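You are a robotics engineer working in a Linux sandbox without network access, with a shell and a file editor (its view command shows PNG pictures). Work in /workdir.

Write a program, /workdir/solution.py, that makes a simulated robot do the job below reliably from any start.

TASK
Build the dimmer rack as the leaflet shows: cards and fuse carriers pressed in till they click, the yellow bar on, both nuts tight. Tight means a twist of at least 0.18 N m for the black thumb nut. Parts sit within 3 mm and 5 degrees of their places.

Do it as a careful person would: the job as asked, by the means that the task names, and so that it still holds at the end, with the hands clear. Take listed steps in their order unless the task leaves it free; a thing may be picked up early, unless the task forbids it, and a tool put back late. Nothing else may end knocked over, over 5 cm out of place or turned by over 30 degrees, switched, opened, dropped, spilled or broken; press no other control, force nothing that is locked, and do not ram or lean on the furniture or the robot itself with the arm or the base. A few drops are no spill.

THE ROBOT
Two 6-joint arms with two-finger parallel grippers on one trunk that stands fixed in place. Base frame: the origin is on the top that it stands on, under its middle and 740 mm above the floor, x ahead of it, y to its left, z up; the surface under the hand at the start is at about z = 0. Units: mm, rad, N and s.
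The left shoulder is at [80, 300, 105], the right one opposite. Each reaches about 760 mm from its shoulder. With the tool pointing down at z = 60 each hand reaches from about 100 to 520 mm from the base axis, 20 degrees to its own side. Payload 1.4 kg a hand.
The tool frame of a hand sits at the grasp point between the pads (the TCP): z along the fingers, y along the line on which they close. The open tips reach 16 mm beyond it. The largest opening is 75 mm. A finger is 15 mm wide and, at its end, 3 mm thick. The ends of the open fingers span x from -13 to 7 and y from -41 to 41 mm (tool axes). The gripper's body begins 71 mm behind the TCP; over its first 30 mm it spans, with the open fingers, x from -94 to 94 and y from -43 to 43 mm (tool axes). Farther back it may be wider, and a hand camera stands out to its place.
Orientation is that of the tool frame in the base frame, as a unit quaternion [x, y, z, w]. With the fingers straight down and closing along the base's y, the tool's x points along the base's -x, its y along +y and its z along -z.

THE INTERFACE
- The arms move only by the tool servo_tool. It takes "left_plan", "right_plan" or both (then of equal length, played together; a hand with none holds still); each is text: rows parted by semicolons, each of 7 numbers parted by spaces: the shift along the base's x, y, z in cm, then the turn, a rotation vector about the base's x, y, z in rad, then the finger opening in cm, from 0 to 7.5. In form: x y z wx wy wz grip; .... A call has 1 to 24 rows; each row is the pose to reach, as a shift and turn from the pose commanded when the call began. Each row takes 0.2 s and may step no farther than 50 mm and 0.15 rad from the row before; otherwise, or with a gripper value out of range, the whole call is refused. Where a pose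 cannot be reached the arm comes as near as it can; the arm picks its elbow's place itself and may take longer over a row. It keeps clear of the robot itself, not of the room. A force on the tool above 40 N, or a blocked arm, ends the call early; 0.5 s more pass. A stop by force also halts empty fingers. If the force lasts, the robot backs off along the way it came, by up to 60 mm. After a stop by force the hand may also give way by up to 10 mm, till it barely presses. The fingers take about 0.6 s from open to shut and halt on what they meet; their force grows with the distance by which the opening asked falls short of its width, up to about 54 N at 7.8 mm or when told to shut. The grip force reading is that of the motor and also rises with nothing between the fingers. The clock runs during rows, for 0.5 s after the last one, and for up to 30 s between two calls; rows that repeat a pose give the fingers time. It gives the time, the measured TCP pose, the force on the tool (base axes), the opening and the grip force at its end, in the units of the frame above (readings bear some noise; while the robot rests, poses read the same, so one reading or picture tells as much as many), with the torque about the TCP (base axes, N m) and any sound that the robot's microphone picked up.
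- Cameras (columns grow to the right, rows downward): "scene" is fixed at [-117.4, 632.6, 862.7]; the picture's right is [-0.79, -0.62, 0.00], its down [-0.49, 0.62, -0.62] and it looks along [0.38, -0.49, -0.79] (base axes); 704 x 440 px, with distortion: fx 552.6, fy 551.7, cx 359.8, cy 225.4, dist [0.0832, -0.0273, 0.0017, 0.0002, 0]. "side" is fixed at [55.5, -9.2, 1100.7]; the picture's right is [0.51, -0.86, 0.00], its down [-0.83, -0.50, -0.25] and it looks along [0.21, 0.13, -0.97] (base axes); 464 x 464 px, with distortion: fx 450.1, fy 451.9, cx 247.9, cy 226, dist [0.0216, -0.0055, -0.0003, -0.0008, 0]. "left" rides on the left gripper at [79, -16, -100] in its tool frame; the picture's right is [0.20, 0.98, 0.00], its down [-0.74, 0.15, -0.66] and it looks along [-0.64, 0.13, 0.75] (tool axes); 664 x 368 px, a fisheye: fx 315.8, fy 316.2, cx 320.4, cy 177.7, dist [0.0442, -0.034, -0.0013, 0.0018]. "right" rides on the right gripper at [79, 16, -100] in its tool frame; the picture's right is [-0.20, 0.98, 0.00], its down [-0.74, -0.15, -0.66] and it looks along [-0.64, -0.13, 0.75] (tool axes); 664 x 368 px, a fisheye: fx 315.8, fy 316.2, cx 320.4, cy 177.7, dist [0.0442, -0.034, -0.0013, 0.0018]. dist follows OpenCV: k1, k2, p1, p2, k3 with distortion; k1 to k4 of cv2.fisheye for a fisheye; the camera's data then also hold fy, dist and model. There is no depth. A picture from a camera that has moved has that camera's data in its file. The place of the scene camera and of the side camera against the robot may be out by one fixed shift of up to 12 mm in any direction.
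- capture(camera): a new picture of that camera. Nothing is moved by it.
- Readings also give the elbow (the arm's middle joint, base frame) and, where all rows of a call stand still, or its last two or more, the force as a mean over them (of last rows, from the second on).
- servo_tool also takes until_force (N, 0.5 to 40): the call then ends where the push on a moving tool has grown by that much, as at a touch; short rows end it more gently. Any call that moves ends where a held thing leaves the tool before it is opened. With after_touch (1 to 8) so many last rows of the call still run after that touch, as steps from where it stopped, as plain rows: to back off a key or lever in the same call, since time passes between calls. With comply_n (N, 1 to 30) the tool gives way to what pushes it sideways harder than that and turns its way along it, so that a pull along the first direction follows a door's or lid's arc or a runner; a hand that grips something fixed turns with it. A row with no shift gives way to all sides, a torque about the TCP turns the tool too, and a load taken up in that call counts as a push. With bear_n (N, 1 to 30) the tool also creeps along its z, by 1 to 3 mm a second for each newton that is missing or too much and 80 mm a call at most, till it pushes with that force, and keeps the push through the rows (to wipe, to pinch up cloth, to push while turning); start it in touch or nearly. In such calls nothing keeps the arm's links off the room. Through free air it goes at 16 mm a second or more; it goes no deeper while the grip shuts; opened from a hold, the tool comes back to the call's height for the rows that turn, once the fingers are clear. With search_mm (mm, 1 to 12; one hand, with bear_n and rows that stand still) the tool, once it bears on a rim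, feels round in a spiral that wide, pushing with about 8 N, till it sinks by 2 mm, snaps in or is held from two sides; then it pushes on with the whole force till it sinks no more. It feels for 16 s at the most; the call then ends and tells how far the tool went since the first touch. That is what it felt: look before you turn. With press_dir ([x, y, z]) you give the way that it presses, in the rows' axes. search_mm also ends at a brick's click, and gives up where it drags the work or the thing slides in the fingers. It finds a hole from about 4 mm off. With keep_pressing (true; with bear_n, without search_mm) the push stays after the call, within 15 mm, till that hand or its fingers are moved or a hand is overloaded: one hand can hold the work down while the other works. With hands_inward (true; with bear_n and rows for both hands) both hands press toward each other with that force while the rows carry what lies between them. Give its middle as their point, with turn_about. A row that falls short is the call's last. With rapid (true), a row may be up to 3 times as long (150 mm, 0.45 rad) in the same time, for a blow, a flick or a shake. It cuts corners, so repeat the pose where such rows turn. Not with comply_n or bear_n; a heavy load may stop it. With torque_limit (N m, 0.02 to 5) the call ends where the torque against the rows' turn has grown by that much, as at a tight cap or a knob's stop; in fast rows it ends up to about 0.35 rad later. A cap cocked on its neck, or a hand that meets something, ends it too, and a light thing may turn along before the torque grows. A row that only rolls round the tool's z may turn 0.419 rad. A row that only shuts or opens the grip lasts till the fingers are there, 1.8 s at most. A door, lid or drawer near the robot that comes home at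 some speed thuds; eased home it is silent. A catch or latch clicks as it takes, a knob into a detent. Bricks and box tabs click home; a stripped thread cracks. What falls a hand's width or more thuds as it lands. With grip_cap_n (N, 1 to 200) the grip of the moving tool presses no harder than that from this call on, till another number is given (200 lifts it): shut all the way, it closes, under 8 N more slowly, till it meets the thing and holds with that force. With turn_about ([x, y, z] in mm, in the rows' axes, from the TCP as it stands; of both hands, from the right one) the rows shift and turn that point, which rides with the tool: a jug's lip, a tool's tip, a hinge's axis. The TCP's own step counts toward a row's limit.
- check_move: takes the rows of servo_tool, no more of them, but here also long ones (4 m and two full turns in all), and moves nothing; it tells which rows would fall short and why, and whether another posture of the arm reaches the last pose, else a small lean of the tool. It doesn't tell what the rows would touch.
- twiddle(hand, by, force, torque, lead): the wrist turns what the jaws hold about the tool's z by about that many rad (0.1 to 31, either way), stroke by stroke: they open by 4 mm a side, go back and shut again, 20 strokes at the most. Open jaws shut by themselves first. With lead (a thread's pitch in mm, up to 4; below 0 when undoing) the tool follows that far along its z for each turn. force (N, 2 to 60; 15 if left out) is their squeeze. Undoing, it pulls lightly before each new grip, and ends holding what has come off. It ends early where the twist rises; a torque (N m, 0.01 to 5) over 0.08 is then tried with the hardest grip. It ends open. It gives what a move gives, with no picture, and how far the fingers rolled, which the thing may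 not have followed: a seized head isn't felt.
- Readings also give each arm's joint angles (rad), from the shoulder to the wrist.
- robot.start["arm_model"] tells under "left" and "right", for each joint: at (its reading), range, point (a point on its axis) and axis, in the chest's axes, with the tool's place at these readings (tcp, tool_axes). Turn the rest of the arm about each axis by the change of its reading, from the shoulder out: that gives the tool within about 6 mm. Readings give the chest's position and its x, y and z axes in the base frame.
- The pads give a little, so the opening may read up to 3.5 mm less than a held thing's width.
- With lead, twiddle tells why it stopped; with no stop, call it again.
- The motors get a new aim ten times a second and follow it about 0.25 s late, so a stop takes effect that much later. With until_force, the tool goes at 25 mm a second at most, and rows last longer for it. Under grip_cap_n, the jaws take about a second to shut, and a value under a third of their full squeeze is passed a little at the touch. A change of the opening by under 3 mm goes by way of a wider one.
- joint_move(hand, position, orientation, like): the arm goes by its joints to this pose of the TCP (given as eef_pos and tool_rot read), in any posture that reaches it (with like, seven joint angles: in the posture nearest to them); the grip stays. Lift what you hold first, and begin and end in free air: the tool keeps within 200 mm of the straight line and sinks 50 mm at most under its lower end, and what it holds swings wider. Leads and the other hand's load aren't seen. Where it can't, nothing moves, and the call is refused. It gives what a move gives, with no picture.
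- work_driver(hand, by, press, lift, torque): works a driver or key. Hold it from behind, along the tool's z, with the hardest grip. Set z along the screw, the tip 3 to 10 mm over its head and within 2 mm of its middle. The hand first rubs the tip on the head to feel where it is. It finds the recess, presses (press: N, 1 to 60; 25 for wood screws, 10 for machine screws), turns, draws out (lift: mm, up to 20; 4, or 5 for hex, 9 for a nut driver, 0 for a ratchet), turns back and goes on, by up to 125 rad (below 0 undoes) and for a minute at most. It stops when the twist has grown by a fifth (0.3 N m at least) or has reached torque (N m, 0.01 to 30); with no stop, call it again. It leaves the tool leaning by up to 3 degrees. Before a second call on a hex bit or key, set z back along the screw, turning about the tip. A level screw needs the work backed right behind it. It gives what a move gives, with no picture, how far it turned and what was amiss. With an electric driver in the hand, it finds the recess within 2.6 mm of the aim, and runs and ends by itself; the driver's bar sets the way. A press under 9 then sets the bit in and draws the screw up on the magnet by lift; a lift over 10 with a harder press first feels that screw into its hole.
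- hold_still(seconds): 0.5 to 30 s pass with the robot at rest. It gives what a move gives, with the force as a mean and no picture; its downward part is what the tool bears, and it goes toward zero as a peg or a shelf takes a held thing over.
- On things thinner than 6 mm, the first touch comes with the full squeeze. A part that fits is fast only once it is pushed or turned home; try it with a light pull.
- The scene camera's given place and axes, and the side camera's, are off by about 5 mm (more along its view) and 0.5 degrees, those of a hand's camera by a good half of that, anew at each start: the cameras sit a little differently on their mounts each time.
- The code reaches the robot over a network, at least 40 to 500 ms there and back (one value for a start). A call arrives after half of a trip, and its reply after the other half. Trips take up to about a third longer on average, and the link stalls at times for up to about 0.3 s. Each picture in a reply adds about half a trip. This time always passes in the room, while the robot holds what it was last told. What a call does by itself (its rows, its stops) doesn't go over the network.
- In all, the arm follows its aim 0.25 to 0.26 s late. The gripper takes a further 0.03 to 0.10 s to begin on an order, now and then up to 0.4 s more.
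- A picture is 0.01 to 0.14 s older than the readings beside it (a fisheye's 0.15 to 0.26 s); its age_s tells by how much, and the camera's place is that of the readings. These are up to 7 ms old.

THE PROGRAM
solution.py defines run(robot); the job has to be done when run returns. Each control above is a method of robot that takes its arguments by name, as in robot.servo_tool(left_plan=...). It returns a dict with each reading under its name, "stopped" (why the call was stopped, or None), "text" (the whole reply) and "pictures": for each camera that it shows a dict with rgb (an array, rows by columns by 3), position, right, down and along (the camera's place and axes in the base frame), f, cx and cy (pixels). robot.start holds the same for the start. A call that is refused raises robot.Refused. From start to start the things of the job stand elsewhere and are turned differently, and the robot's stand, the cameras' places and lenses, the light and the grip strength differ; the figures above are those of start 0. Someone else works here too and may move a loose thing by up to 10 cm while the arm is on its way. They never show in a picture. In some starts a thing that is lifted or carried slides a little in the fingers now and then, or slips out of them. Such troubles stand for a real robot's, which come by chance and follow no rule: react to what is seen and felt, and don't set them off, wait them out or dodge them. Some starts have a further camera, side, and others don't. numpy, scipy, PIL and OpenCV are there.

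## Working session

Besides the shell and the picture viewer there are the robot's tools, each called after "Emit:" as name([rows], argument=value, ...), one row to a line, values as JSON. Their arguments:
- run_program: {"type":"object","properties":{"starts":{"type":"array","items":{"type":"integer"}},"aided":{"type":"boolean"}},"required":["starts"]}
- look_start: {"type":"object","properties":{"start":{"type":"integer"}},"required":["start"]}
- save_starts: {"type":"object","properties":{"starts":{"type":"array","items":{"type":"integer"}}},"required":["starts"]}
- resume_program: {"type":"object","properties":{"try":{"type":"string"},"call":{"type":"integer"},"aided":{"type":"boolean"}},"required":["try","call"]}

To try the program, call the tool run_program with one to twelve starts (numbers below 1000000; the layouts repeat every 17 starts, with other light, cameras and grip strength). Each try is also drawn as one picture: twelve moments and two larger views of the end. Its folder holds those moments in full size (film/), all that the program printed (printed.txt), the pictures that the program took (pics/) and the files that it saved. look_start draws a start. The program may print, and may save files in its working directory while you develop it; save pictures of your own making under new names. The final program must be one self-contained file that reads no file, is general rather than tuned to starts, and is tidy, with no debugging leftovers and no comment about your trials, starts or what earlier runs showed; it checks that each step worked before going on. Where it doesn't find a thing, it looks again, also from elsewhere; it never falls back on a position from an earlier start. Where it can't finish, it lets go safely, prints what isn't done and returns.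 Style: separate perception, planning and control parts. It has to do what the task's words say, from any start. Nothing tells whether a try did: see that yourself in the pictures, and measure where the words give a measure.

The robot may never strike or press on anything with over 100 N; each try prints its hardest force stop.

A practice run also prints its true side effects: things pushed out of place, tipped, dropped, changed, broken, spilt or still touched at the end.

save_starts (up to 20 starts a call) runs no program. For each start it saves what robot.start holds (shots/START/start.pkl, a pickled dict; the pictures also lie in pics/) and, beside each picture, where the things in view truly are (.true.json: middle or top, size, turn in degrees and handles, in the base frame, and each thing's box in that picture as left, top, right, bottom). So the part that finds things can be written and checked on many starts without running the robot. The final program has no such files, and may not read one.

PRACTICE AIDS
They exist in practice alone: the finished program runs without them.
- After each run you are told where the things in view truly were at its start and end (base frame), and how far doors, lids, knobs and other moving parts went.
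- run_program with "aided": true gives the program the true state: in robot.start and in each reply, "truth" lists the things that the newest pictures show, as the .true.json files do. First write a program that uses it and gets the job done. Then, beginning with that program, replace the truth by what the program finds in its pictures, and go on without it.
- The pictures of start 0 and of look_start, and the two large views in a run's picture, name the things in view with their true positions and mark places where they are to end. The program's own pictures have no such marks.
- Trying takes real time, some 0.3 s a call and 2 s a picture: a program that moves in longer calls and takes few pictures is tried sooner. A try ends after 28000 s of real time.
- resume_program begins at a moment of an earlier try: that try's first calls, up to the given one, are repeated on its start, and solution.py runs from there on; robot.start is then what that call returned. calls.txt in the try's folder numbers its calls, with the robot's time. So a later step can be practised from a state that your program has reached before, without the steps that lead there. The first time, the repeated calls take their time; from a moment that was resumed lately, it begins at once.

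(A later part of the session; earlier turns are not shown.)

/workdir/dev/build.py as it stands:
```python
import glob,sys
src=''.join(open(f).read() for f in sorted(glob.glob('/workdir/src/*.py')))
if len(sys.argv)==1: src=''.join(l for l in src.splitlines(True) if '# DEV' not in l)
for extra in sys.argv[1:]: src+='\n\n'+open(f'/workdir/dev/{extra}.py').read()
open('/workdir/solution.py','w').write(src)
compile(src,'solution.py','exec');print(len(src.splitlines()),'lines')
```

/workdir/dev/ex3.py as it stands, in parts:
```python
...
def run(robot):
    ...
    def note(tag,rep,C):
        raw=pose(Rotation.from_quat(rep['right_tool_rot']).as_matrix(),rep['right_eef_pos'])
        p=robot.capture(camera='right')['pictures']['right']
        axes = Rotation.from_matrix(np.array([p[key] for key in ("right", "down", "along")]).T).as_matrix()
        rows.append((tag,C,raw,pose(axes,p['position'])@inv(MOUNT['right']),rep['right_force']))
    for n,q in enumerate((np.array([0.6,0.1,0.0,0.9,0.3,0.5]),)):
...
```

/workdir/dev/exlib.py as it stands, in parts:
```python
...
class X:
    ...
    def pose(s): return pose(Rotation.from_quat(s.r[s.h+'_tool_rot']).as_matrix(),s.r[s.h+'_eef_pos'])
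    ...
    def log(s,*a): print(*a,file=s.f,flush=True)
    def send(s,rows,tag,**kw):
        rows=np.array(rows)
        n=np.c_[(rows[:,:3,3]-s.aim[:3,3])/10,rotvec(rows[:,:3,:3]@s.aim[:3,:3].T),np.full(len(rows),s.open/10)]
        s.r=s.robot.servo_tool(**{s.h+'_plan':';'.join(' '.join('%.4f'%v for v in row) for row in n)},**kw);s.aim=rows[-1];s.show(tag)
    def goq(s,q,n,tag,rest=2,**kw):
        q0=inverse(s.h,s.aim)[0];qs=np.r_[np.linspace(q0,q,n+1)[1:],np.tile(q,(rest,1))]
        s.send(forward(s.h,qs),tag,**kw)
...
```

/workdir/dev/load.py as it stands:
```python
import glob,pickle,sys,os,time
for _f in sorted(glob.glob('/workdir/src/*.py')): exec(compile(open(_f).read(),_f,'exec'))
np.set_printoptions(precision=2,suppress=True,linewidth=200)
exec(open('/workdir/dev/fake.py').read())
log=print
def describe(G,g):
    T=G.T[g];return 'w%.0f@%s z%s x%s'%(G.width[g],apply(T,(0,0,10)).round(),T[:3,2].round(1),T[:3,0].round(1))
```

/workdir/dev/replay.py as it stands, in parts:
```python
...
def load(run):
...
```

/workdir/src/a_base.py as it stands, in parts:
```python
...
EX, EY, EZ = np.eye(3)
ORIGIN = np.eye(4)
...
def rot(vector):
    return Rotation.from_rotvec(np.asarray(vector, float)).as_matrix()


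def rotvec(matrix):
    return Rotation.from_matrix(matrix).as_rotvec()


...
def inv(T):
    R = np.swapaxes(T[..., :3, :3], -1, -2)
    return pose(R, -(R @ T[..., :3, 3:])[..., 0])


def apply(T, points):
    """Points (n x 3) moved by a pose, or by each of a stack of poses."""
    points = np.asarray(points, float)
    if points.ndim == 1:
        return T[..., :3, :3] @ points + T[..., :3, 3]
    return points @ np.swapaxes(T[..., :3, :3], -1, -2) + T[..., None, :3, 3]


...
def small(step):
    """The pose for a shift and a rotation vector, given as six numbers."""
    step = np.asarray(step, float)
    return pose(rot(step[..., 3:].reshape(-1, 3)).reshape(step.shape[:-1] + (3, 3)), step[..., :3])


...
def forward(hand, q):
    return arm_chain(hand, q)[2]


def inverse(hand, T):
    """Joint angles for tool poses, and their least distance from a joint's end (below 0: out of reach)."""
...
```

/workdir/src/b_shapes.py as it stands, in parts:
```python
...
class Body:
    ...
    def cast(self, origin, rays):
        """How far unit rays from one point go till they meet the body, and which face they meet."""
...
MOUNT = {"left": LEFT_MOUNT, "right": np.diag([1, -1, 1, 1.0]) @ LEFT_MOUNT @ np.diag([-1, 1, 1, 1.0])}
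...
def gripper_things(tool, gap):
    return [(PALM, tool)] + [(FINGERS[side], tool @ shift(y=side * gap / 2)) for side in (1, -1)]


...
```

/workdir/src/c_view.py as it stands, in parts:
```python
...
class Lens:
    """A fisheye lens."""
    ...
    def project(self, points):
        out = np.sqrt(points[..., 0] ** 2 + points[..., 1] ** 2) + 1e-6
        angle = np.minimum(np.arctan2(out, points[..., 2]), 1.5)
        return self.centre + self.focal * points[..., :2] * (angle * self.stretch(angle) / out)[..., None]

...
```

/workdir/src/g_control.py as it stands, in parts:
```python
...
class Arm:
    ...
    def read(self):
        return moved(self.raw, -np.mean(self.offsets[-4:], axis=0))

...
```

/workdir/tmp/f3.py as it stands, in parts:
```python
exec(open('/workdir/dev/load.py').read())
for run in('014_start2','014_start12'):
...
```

```bash
cd /workdir; cat > tmp/f4.py <<'EOF'
exec(open('/workdir/dev/load.py').read())
D=pickle.load(open(f'runs/015_start2/ex.pkl','rb'))
lens=Lens(D[0][3]);g=lambda p:cv2.cvtColor(np.array(p['rgb'],np.uint8),cv2.COLOR_RGB2GRAY)
def cam(p): return pose(Rotation.from_matrix(np.array([p[k] for k in('right','down','along')]).T).as_matrix(),p['position'])
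g0=g(D[0][3]);C0=cam(D[0][3]);pts=cv2.goodFeaturesToTrack(g0,300,.01,8)
rays=lens.rays(pts[:,0])@C0[:3,:3].T;ok=rays[:,2]<-.5;W=C0[:3,3]+rays*((15-C0[2,3])/rays[:,2])[:,None]
depth=cast(gripper_things(ORIGIN,75),MOUNT['right'][:3,3],lens.rays(pts[:,0])@MOUNT['right'][:3,:3].T)[0]
ok&=np.isinf(depth)
for tag,qs,T,p in D:
    p1,st,e=cv2.calcOpticalFlowPyrLK(g0,g(p),pts,None,winSize=(15,15));m=ok&(st[:,0]>0)
    C=C0
    for it in range(6):
        f=lambda C:(lens.project(apply(inv(C),W[m])).astype(float)-p1[m,0])
        r=f(C);J=np.stack([(f(C@small(d))-r).ravel()/d.sum() for d in np.diag([.1]*3+[.001]*3)],1);w=np.repeat(1/(1+(np.linalg.norm(r,axis=1)/(.3 if it>1 else 2))**2)**2,2)
        C=C@small(-np.linalg.solve(J.T@(J*w[:,None]),J.T@(w*r.ravel())))
    tcp=lambda C:(C@inv(MOUNT['right']))
    print(tag,'seen',tcp(C)[:3,3]-tcp(C0)[:3,3],'cam read',tcp(cam(p))[:3,3]-tcp(C0)[:3,3],'reply',T[:3,3]-D[0][2][:3,3],'rot seen',np.degrees(rotvec(C[:3,:3]@C0[:3,:3].T)),'read',np.degrees(rotvec(cam(p)[:3,:3]@C0[:3,:3].T)))
EOF
python3 tmp/f4.py
```

```text
run seen [-0.  0.  0.] cam read [0. 0. 0.] reply [0. 0. 0.] rot seen [-0. -0.  0.] read [0. 0. 0.]
run seen [ 0.23  3.47 -1.42] cam read [ 0.74  3.51 -0.96] reply [ 0.4  3.  -0.9] rot seen [ 0.01 -0.05 -0.07] read [-0.05  0.07 -0.16]
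run seen [0.39 1.6  0.06] cam read [ 0.01  1.59 -0.11] reply [ 0.2  1.5 -0.2] rot seen [0.1  0.1  0.01] read [0.12 0.07 0.01]
run seen [-0.3   1.19  0.26] cam read [-0.83  1.07 -0.05] reply [-0.9  1.  -0.1] rot seen [-0.13  0.03  0.15] read [-0.12 -0.03  0.24]
run seen [ 0.93  0.23 -0.86] cam read [ 0.18  0.35 -0.95] reply [ 0.4  0.2 -1.3] rot seen [0.   0.15 0.02] read [-0.07  0.01  0.11]
run seen [ 1.54  1.4  -0.51] cam read [ 1.18  1.13 -0.5 ] reply [ 1.   1.2 -0.7] rot seen [-0.    0.11  0.03] read [0.03 0.06 0.07]
run seen [ 0.56  1.29 -0.38] cam read [ 0.29  1.38 -0.2 ] reply [ 0.2  1.2 -0.5] rot seen [ 0.01 -0.06 -0.22] read [-0.   -0.07 -0.23]
run seen [ 1.71  1.19 -2.1 ] cam read [ 1.33  1.13 -2.32] reply [ 1.3  0.9 -2.4] rot seen [-0.1   0.24 -0.13] read [-0.11  0.16 -0.14]
run seen [0.16 1.54 0.03] cam read [-0.15  1.36 -0.01] reply [-0.3  1.6 -0.1] rot seen [ 0.25 -0.03  0.09] read [ 0.24 -0.08  0.15]
run seen [ 0.43 -0.26 -0.2 ] cam read [ 0.21 -0.27 -0.39] reply [ 0.1 -0.3 -0.5] rot seen [0.07 0.2  0.13] read [0.08 0.15 0.16]
still seen [ 0.45 -0.26 -0.21] cam read [ 0.21 -0.26 -0.5 ] reply [ 0.1 -0.3 -0.5] rot seen [0.07 0.22 0.14] read [0.08 0.16 0.16]
still seen [ 0.75 -0.4  -0.24] cam read [ 0.2  -0.26 -0.5 ] reply [ 0.1 -0.3 -0.6] rot seen [0.14 0.31 0.11] read [0.08 0.17 0.16]
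still seen [ 0.5  -0.18 -0.31] cam read [ 0.19 -0.25 -0.52] reply [ 0.1 -0.3 -0.6] rot seen [0.08 0.25 0.13] read [0.08 0.18 0.17]
still seen [ 0.36 -0.17 -0.37] cam read [ 0.18 -0.25 -0.53] reply [ 0.  -0.3 -0.7] rot seen [0.08 0.24 0.15] read [0.08 0.18 0.17]
still seen [ 0.3  -0.26 -0.43] cam read [ 0.18 -0.24 -0.64] reply [ 0.  -0.2 -0.7] rot seen [0.11 0.23 0.15] read [0.08 0.19 0.17]
still seen [ 0.21 -0.04 -0.36] cam read [ 0.17 -0.14 -0.64] reply [ 0.  -0.2 -0.7] rot seen [0.05 0.22 0.16] read [0.08 0.19 0.17]
still seen [ 0.21 -0.09 -0.51] cam read [ 0.16 -0.14 -0.65] reply [ 0.  -0.2 -0.8] rot seen [0.07 0.22 0.18] read [0.08 0.2  0.17]
still seen [ 0.37 -0.01 -0.45] cam read [ 0.16 -0.13 -0.66] reply [ 0.  -0.2 -0.8] rot seen [0.07 0.27 0.16] read [0.08 0.2  0.18]
rest seen [ 0.24 -0.11 -0.49] cam read [-0.26  0.12 -0.53] reply [-0.1 -0.2 -0.9] rot seen [ 0.07  0.09 -0.07] read [ 0.08  0.04 -0.  ]
rest seen [-0.15  1.26  1.  ] cam read [-0.35  1.2   0.86] reply [-0.5  0.9  0.7] rot seen [ 0.22 -0.03 -0.06] read [ 0.25 -0.07 -0.05]
rest seen [-0.44  0.32 -1.52] cam read [-1.14  0.15 -1.91] reply [-1.1  0.3 -2.1] rot seen [ 0.23  0.37 -0.14] read [ 0.17  0.18 -0.08]
rest seen [ 0.21 -0.42 -0.63] cam read [-0.   -0.32 -0.86] reply [-0.2 -0.6 -1.1] rot seen [-0.16  0.17  0.16] read [-0.17  0.08  0.24]
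rest seen [ 1.17  0.84 -1.04] cam read [ 1.    0.66 -0.95] reply [ 0.7  0.6 -1.3] rot seen [-0.19  0.11 -0.01] read [-0.19  0.08  0.03]
rest seen [ 0.13  1.05 -1.97] cam read [-0.3   1.07 -2.33] reply [-0.7  0.7 -2.5] rot seen [0.29 0.3  0.19] read [0.14 0.07 0.11]
rest seen [-0.84  1.77 -0.08] cam read [-1.33  1.47 -0.42] reply [-1.3  1.5 -0.7] rot seen [ 0.04  0.07 -0.02] read [-0.01 -0.06 -0.02]
rest seen [ 0.85  1.39 -1.78] cam read [ 0.35  1.16 -1.85] reply [ 0.2  1.1 -2.1] rot seen [-0.1   0.3   0.06] read [-0.16  0.21  0.07]
```

```bash
cd /workdir; cat > dev/ex5.py <<'EOF'
import pickle
def run(robot):
    x=X(robot,'right','none');x.open=75;rng=np.random.default_rng(1);out=[]
    x.show=lambda tag:setattr(x,'T',x.pose())
    q0=inverse('right',pose(rot(EY*math.pi)@rot(EY*-.2)@rot(EZ*.5),(330,-230,175)))[0];x.log(q0)
    x.goq(q0,12,'')
    def path(qs,tag,**kw):
        x.send(forward('right',np.array(qs)),'',**kw);x.log(tag,x.T[:3,3]-x.aim[:3,3],np.degrees(rotvec(x.T[:3,:3]@x.aim[:3,:3].T)),x.T[:3,3],x.r['time'])
    s=np.radians([1,1,1,-1,1,1.]);a=q0-2*s
    for step,n,rows in((.002,8,1),(.02,10,1),(.06,10,1),(.15,10,1),(.02,6,12)):
        path([a,a,a]+list(np.linspace(a,q0,3)[1:])+[q0]*2,'run');q=q0
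        for k in range(n):
            qs=q+np.outer(np.arange(1,rows+1),s*step);q=qs[-1];path(list(qs)+[q],'step %g x%d'%(step,rows))
    for k in range(8): path([a,a,a]+list(np.linspace(a,q0-.2*s,3)[1:])+list(np.linspace(q0-.2*s,q0,11)[1:]),'slow end')
    for k in range(8): path([a,a,a]+list(np.linspace(a,q0,3)[1:])+[q0]*2,'until',until_force=20)
EOF
python3 dev/build.py exlib ex5
```

```text
2049 lines
```

Emit:
run_program(starts=[2], aided=true)

```text
start 2: the program ran to its end; ended at 135 s after 66 calls; force stops 0; side effects: none; picture: runs/016_start2/film.png
truly, at the start (base frame, mm): locking bar middle [255.0, 267.0, 23.0], turned -90.0 degrees; power card middle [216.0, 77.0, 31.0], turned -22.0 degrees; triac card middle [407.0, 346.0, 37.0], turned -85.0 degrees; control card middle [207.0, -129.0, 18.0], turned 16.0 degrees; triac card middle [472.0, -183.0, 20.0], turned -164.0 degrees; triac card middle [516.0, 230.0, 19.0], turned 129.0 degrees; fuse carrier middle [285.0, -377.0, 20.0], turned 73.0 degrees; fuse carrier middle [290.0, -426.0, 20.0], turned 15.0 degrees; fuse carrier middle [341.0, -385.0, 20.0], turned -118.0 degrees; black thumb nut middle [454.0, 105.0, 16.0], turned -25.0 degrees; black thumb nut middle [287.0, -139.0, 16.0], turned 27.0 degrees; dimmer rack case middle [325.0, 15.0, 66.0], turned -90.0 degrees; rack kitting board middle [375.0, 15.0, 22.0], turned -90.0 degrees; leaflet middle [668.0, 88.0, 133.0], turned -86.0 degrees; scrap tray middle [245.0, 695.0, 13.0], turned -92.0 degrees
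truly, at the end (base frame, mm): locking bar middle [255.0, 267.0, 23.0], turned -90.0 degrees; power card middle [216.0, 77.0, 31.0], turned -22.0 degrees; triac card middle [407.0, 346.0, 37.0], turned -85.0 degrees; control card middle [207.0, -129.0, 18.0], turned 16.0 degrees; triac card middle [472.0, -183.0, 20.0], turned -164.0 degrees; triac card middle [516.0, 230.0, 19.0], turned 129.0 degrees; fuse carrier middle [285.0, -377.0, 20.0], turned 73.0 degrees; fuse carrier middle [290.0, -426.0, 20.0], turned 15.0 degrees; fuse carrier middle [341.0, -385.0, 20.0], turned -118.0 degrees; black thumb nut middle [454.0, 105.0, 16.0], turned -25.0 degrees; black thumb nut middle [287.0, -139.0, 16.0], turned 27.0 degrees; dimmer rack case middle [325.0, 15.0, 66.0], turned -90.0 degrees; rack kitting board middle [375.0, 15.0, 22.0], turned -90.0 degrees; leaflet middle [668.0, 88.0, 133.0], turned -86.0 degrees; scrap tray middle [245.0, 695.0, 13.0], turned -92.0 degrees
```

```bash
cd /workdir; cat runs/016_start2/dev.txt
```

```text
[ 0.18 -0.01  0.05  1.33 -0.03  0.67]
run [-0.8 -2.2  2.7] [-0.39 -0.29 -0.02] [ 329.2 -232.2  177.7] 5.6
step 0.002 x1 [-0.8  -2.22  2.62] [-0.39 -0.29 -0.02] [ 329.2 -232.2  177.6] 6.8
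step 0.002 x1 [-0.8  -2.23  2.63] [-0.4  -0.29 -0.02] [ 329.2 -232.2  177.6] 7.9
step 0.002 x1 [-0.8  -2.15  2.65] [-0.4  -0.29 -0.02] [ 329.2 -232.1  177.6] 9.0
step 0.002 x1 [-0.8  -2.17  2.57] [-0.4  -0.3  -0.02] [ 329.2 -232.1  177.5] 10.1
step 0.002 x1 [-0.81 -2.19  2.58] [-0.4  -0.3  -0.02] [ 329.2 -232.1  177.5] 11.3
step 0.002 x1 [-0.81 -2.2   2.6 ] [-0.4  -0.3  -0.03] [ 329.2 -232.1  177.5] 12.4
step 0.002 x1 [-0.91 -2.22  2.52] [-0.41 -0.3  -0.03] [ 329.1 -232.1  177.4] 13.5
step 0.002 x1 [-0.91 -2.14  2.53] [-0.41 -0.3  -0.03] [ 329.1 -232.   177.4] 14.7
run [-1.  -2.8  1.8] [-0.36 -0.18 -0.02] [ 329.  -232.8  176.8] 16.8
step 0.02 x1 [-0.81 -3.07  1.47] [-0.37 -0.2  -0.13] [ 329.2 -232.9  176.3] 18.0
step 0.02 x1 [-0.82 -2.64  0.94] [-0.39 -0.22 -0.14] [ 329.2 -232.3  175.6] 19.1
step 0.02 x1 [-0.84 -2.72  1.  ] [-0.41 -0.24 -0.14] [ 329.2 -232.2  175.5] 20.2
step 0.02 x1 [-0.75 -2.79  1.27] [-0.28 -0.18 -0.24] [ 329.3 -232.1  175.6] 21.4
step 0.02 x1 [-0.96 -1.96  1.44] [-0.31 -0.21 -0.14] [ 329.1 -231.1  175.6] 22.5
step 0.02 x1 [-0.97 -2.03  1.61] [-0.33 -0.23 -0.14] [ 329.1 -231.   175.6] 23.7
step 0.02 x1 [-0.58 -1.01  1.37] [-0.24 -0.28 -0.14] [ 329.5 -229.8  175.2] 24.8
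step 0.02 x1 [-0.69 -1.18  1.54] [-0.37 -0.28 -0.15] [ 329.4 -229.8  175.2] 25.9
step 0.02 x1 [-0.7  -1.35  1.71] [-0.39 -0.3  -0.15] [ 329.4 -229.8  175.2] 27.1
step 0.02 x1 [-0.71 -1.52  1.88] [-0.41 -0.32 -0.16] [ 329.4 -229.8  175.2] 28.2
run [-1.9 -2.2  0.7] [-0.48 -0.26 -0.28] [ 328.1 -232.2  175.7] 30.4
step 0.06 x1 [-1.84 -2.32  0.3 ] [-0.15 -0.19 -0.23] [ 328.2 -231.8  174.8] 31.6
step 0.06 x1 [-1.67 -1.73  0.41] [-0.41 -0.09 -0.15] [ 328.4 -230.7  174.4] 32.8
step 0.06 x1 [-1.4  -1.75  0.81] [-0.37 -0.19 -0.04] [ 328.7 -230.2  174.3] 33.9
step 0.06 x1 [-1.23 -1.27  0.81] [-0.36 -0.4   0.06] [ 328.9 -229.2  173.8] 35.0
step 0.06 x1 [-1.26 -1.78  1.31] [-0.42 -0.47  0.05] [ 328.9 -229.2  173.8] 36.1
step 0.06 x1 [-1.28 -1.3   0.92] [-0.31 -0.35  0.06] [ 328.9 -228.2  172.9] 37.2
step 0.06 x1 [-1.31 -1.81  1.42] [-0.39 -0.53 -0.07] [ 328.9 -228.2  172.9] 38.3
step 0.06 x1 [-1.63 -1.33 -0.08] [-0.5   0.13 -0.06] [ 328.6 -227.2  170.9] 39.5
step 0.06 x1 [-1.65 -1.75  0.43] [-0.56  0.06 -0.07] [ 328.6 -227.1  170.9] 40.6
step 0.06 x1 [-1.27 -1.56  0.23] [-0.55 -0.15  0.04] [ 329.  -226.4  170.2] 41.7
run [-2.7 -4.   3.5] [-0.26 -0.21  0.1 ] [ 327.3 -234.   178.5] 43.9
step 0.15 x1 [-1.68 -3.39  3.06] [-0.41 -0.38  0.07] [ 328.4 -232.1  176.8] 45.0
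step 0.15 x1 [-1.86 -2.38  1.81] [-0.31 -0.5   0.06] [ 328.3 -229.8  174.3] 46.1
step 0.15 x1 [-1.42 -1.57  0.77] [-0.57 -0.17  0.05] [ 328.8 -227.7  172. ] 47.3
step 0.15 x1 [-1.57 -2.06  1.53] [-0.46 -0.29  0.04] [ 328.7 -226.9  171.5] 48.5
step 0.15 x1 [-1.81 -2.05  2.29] [-0.47 -0.38  0.03] [ 328.5 -225.6  171. ] 49.6
step 0.15 x1 [-1.24 -1.54  1.94] [-0.36 -0.51  0.02] [ 329.1 -223.8  169.4] 50.7
step 0.15 x1 [-0.06 -1.42  0.6 ] [-0.37 -0.13  0.01] [ 330.3 -222.4  166.8] 51.9
step 0.15 x1 [-0.46 -1.81  1.56] [-0.36 -0.23 -0.12] [ 329.9 -221.5  166.5] 53.0
step 0.15 x1 [-0.46 -1.29  0.71] [-0.24 -0.35 -0.23] [ 329.9 -219.7  164.4] 54.1
step 0.15 x1 [-0.64 -1.78  0.87] [-0.34 -0.31 -0.14] [ 329.7 -218.9  163.3] 55.3
run [-0.3 -2.6  0.7] [-0.43 -0.03 -0.14] [ 329.7 -232.6  175.7] 57.4
step 0.02 x12 [-0.43 -1.47  0.21] [-0.46 -0.37 -0.06] [ 329.7 -229.4  173.2] 60.7
step 0.02 x12 [-0.83 -1.53  0.32] [-0.27 -0.4  -0.18] [ 329.4 -227.4  171.3] 64.1
step 0.02 x12 [-0.7  -1.59  1.43] [-0.33 -0.49 -0.21] [ 329.6 -225.4  170.4] 67.4
step 0.02 x12 [-0.95 -1.05  0.25] [-0.43 -0.21 -0.21] [ 329.4 -222.8  167.2] 70.8
step 0.02 x12 [-0.66 -1.31  0.76] [-0.46 -0.19 -0.24] [ 329.7 -221.   165.7] 74.2
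step 0.02 x12 [-0.25 -1.26  1.37] [-0.44 -0.43 -0.26] [ 330.1 -218.9  164.3] 77.5
slow end [-0.7 -0.5  0.4] [-0.46 -0.14 -0.14] [ 329.3 -230.5  175.4] 81.3
slow end [ 0.1 -1.1 -0.6] [-0.41  0.08 -0.14] [ 330.1 -231.1  174.4] 85.0
slow end [-1.4 -0.7  0.5] [-0.38 -0.29 -0.16] [ 328.6 -230.7  175.5] 88.8
slow end [-0.7 -1.4  1.1] [-0.45 -0.14 -0.25] [ 329.3 -231.4  176.1] 92.5
slow end [-1.3 -0.6  0.9] [-0.51 -0.37 -0.29] [ 328.7 -230.6  175.9] 96.2
slow end [-1.2 -0.7  0. ] [-0.39 -0.29 -0.02] [ 328.8 -230.7  175. ] 100.0
slow end [-0.8 -1.6  1.2] [-0.38 -0.28 -0.13] [ 329.2 -231.6  176.2] 103.7
slow end [-0.3 -0.5  0.7] [-0.31 -0.42 -0.01] [ 329.7 -230.5  175.7] 107.5
until [-0.1 -0.3  1.5] [-0.38 -0.29 -0.16] [ 329.9 -230.3  176.5] 110.9
until [ 0.6 -0.1  0.9] [-0.49 -0.15  0.08] [ 330.6 -230.1  175.9] 114.4
until [-0.1 -1.9  0. ] [-0.45 -0.04 -0.03] [ 329.9 -231.9  175. ] 117.9
until [-1.2 -1.6 -1.1] [-0.51  0.11 -0.26] [ 328.8 -231.6  173.9] 121.4
until [-1.  -1.5  0.2] [-0.31 -0.06 -0.24] [ 329.  -231.5  175.2] 124.9
until [-0.6 -2.8  0.6] [-0.32 -0.06 -0.13] [ 329.4 -232.8  175.6] 128.3
until [-1.4 -2.6  2.1] [-0.38 -0.29 -0.16] [ 328.6 -232.6  177.1] 131.8
until [ 0.2 -2.   2.6] [-0.41 -0.41 -0.16] [ 330.2 -232.   177.6] 135.3
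```

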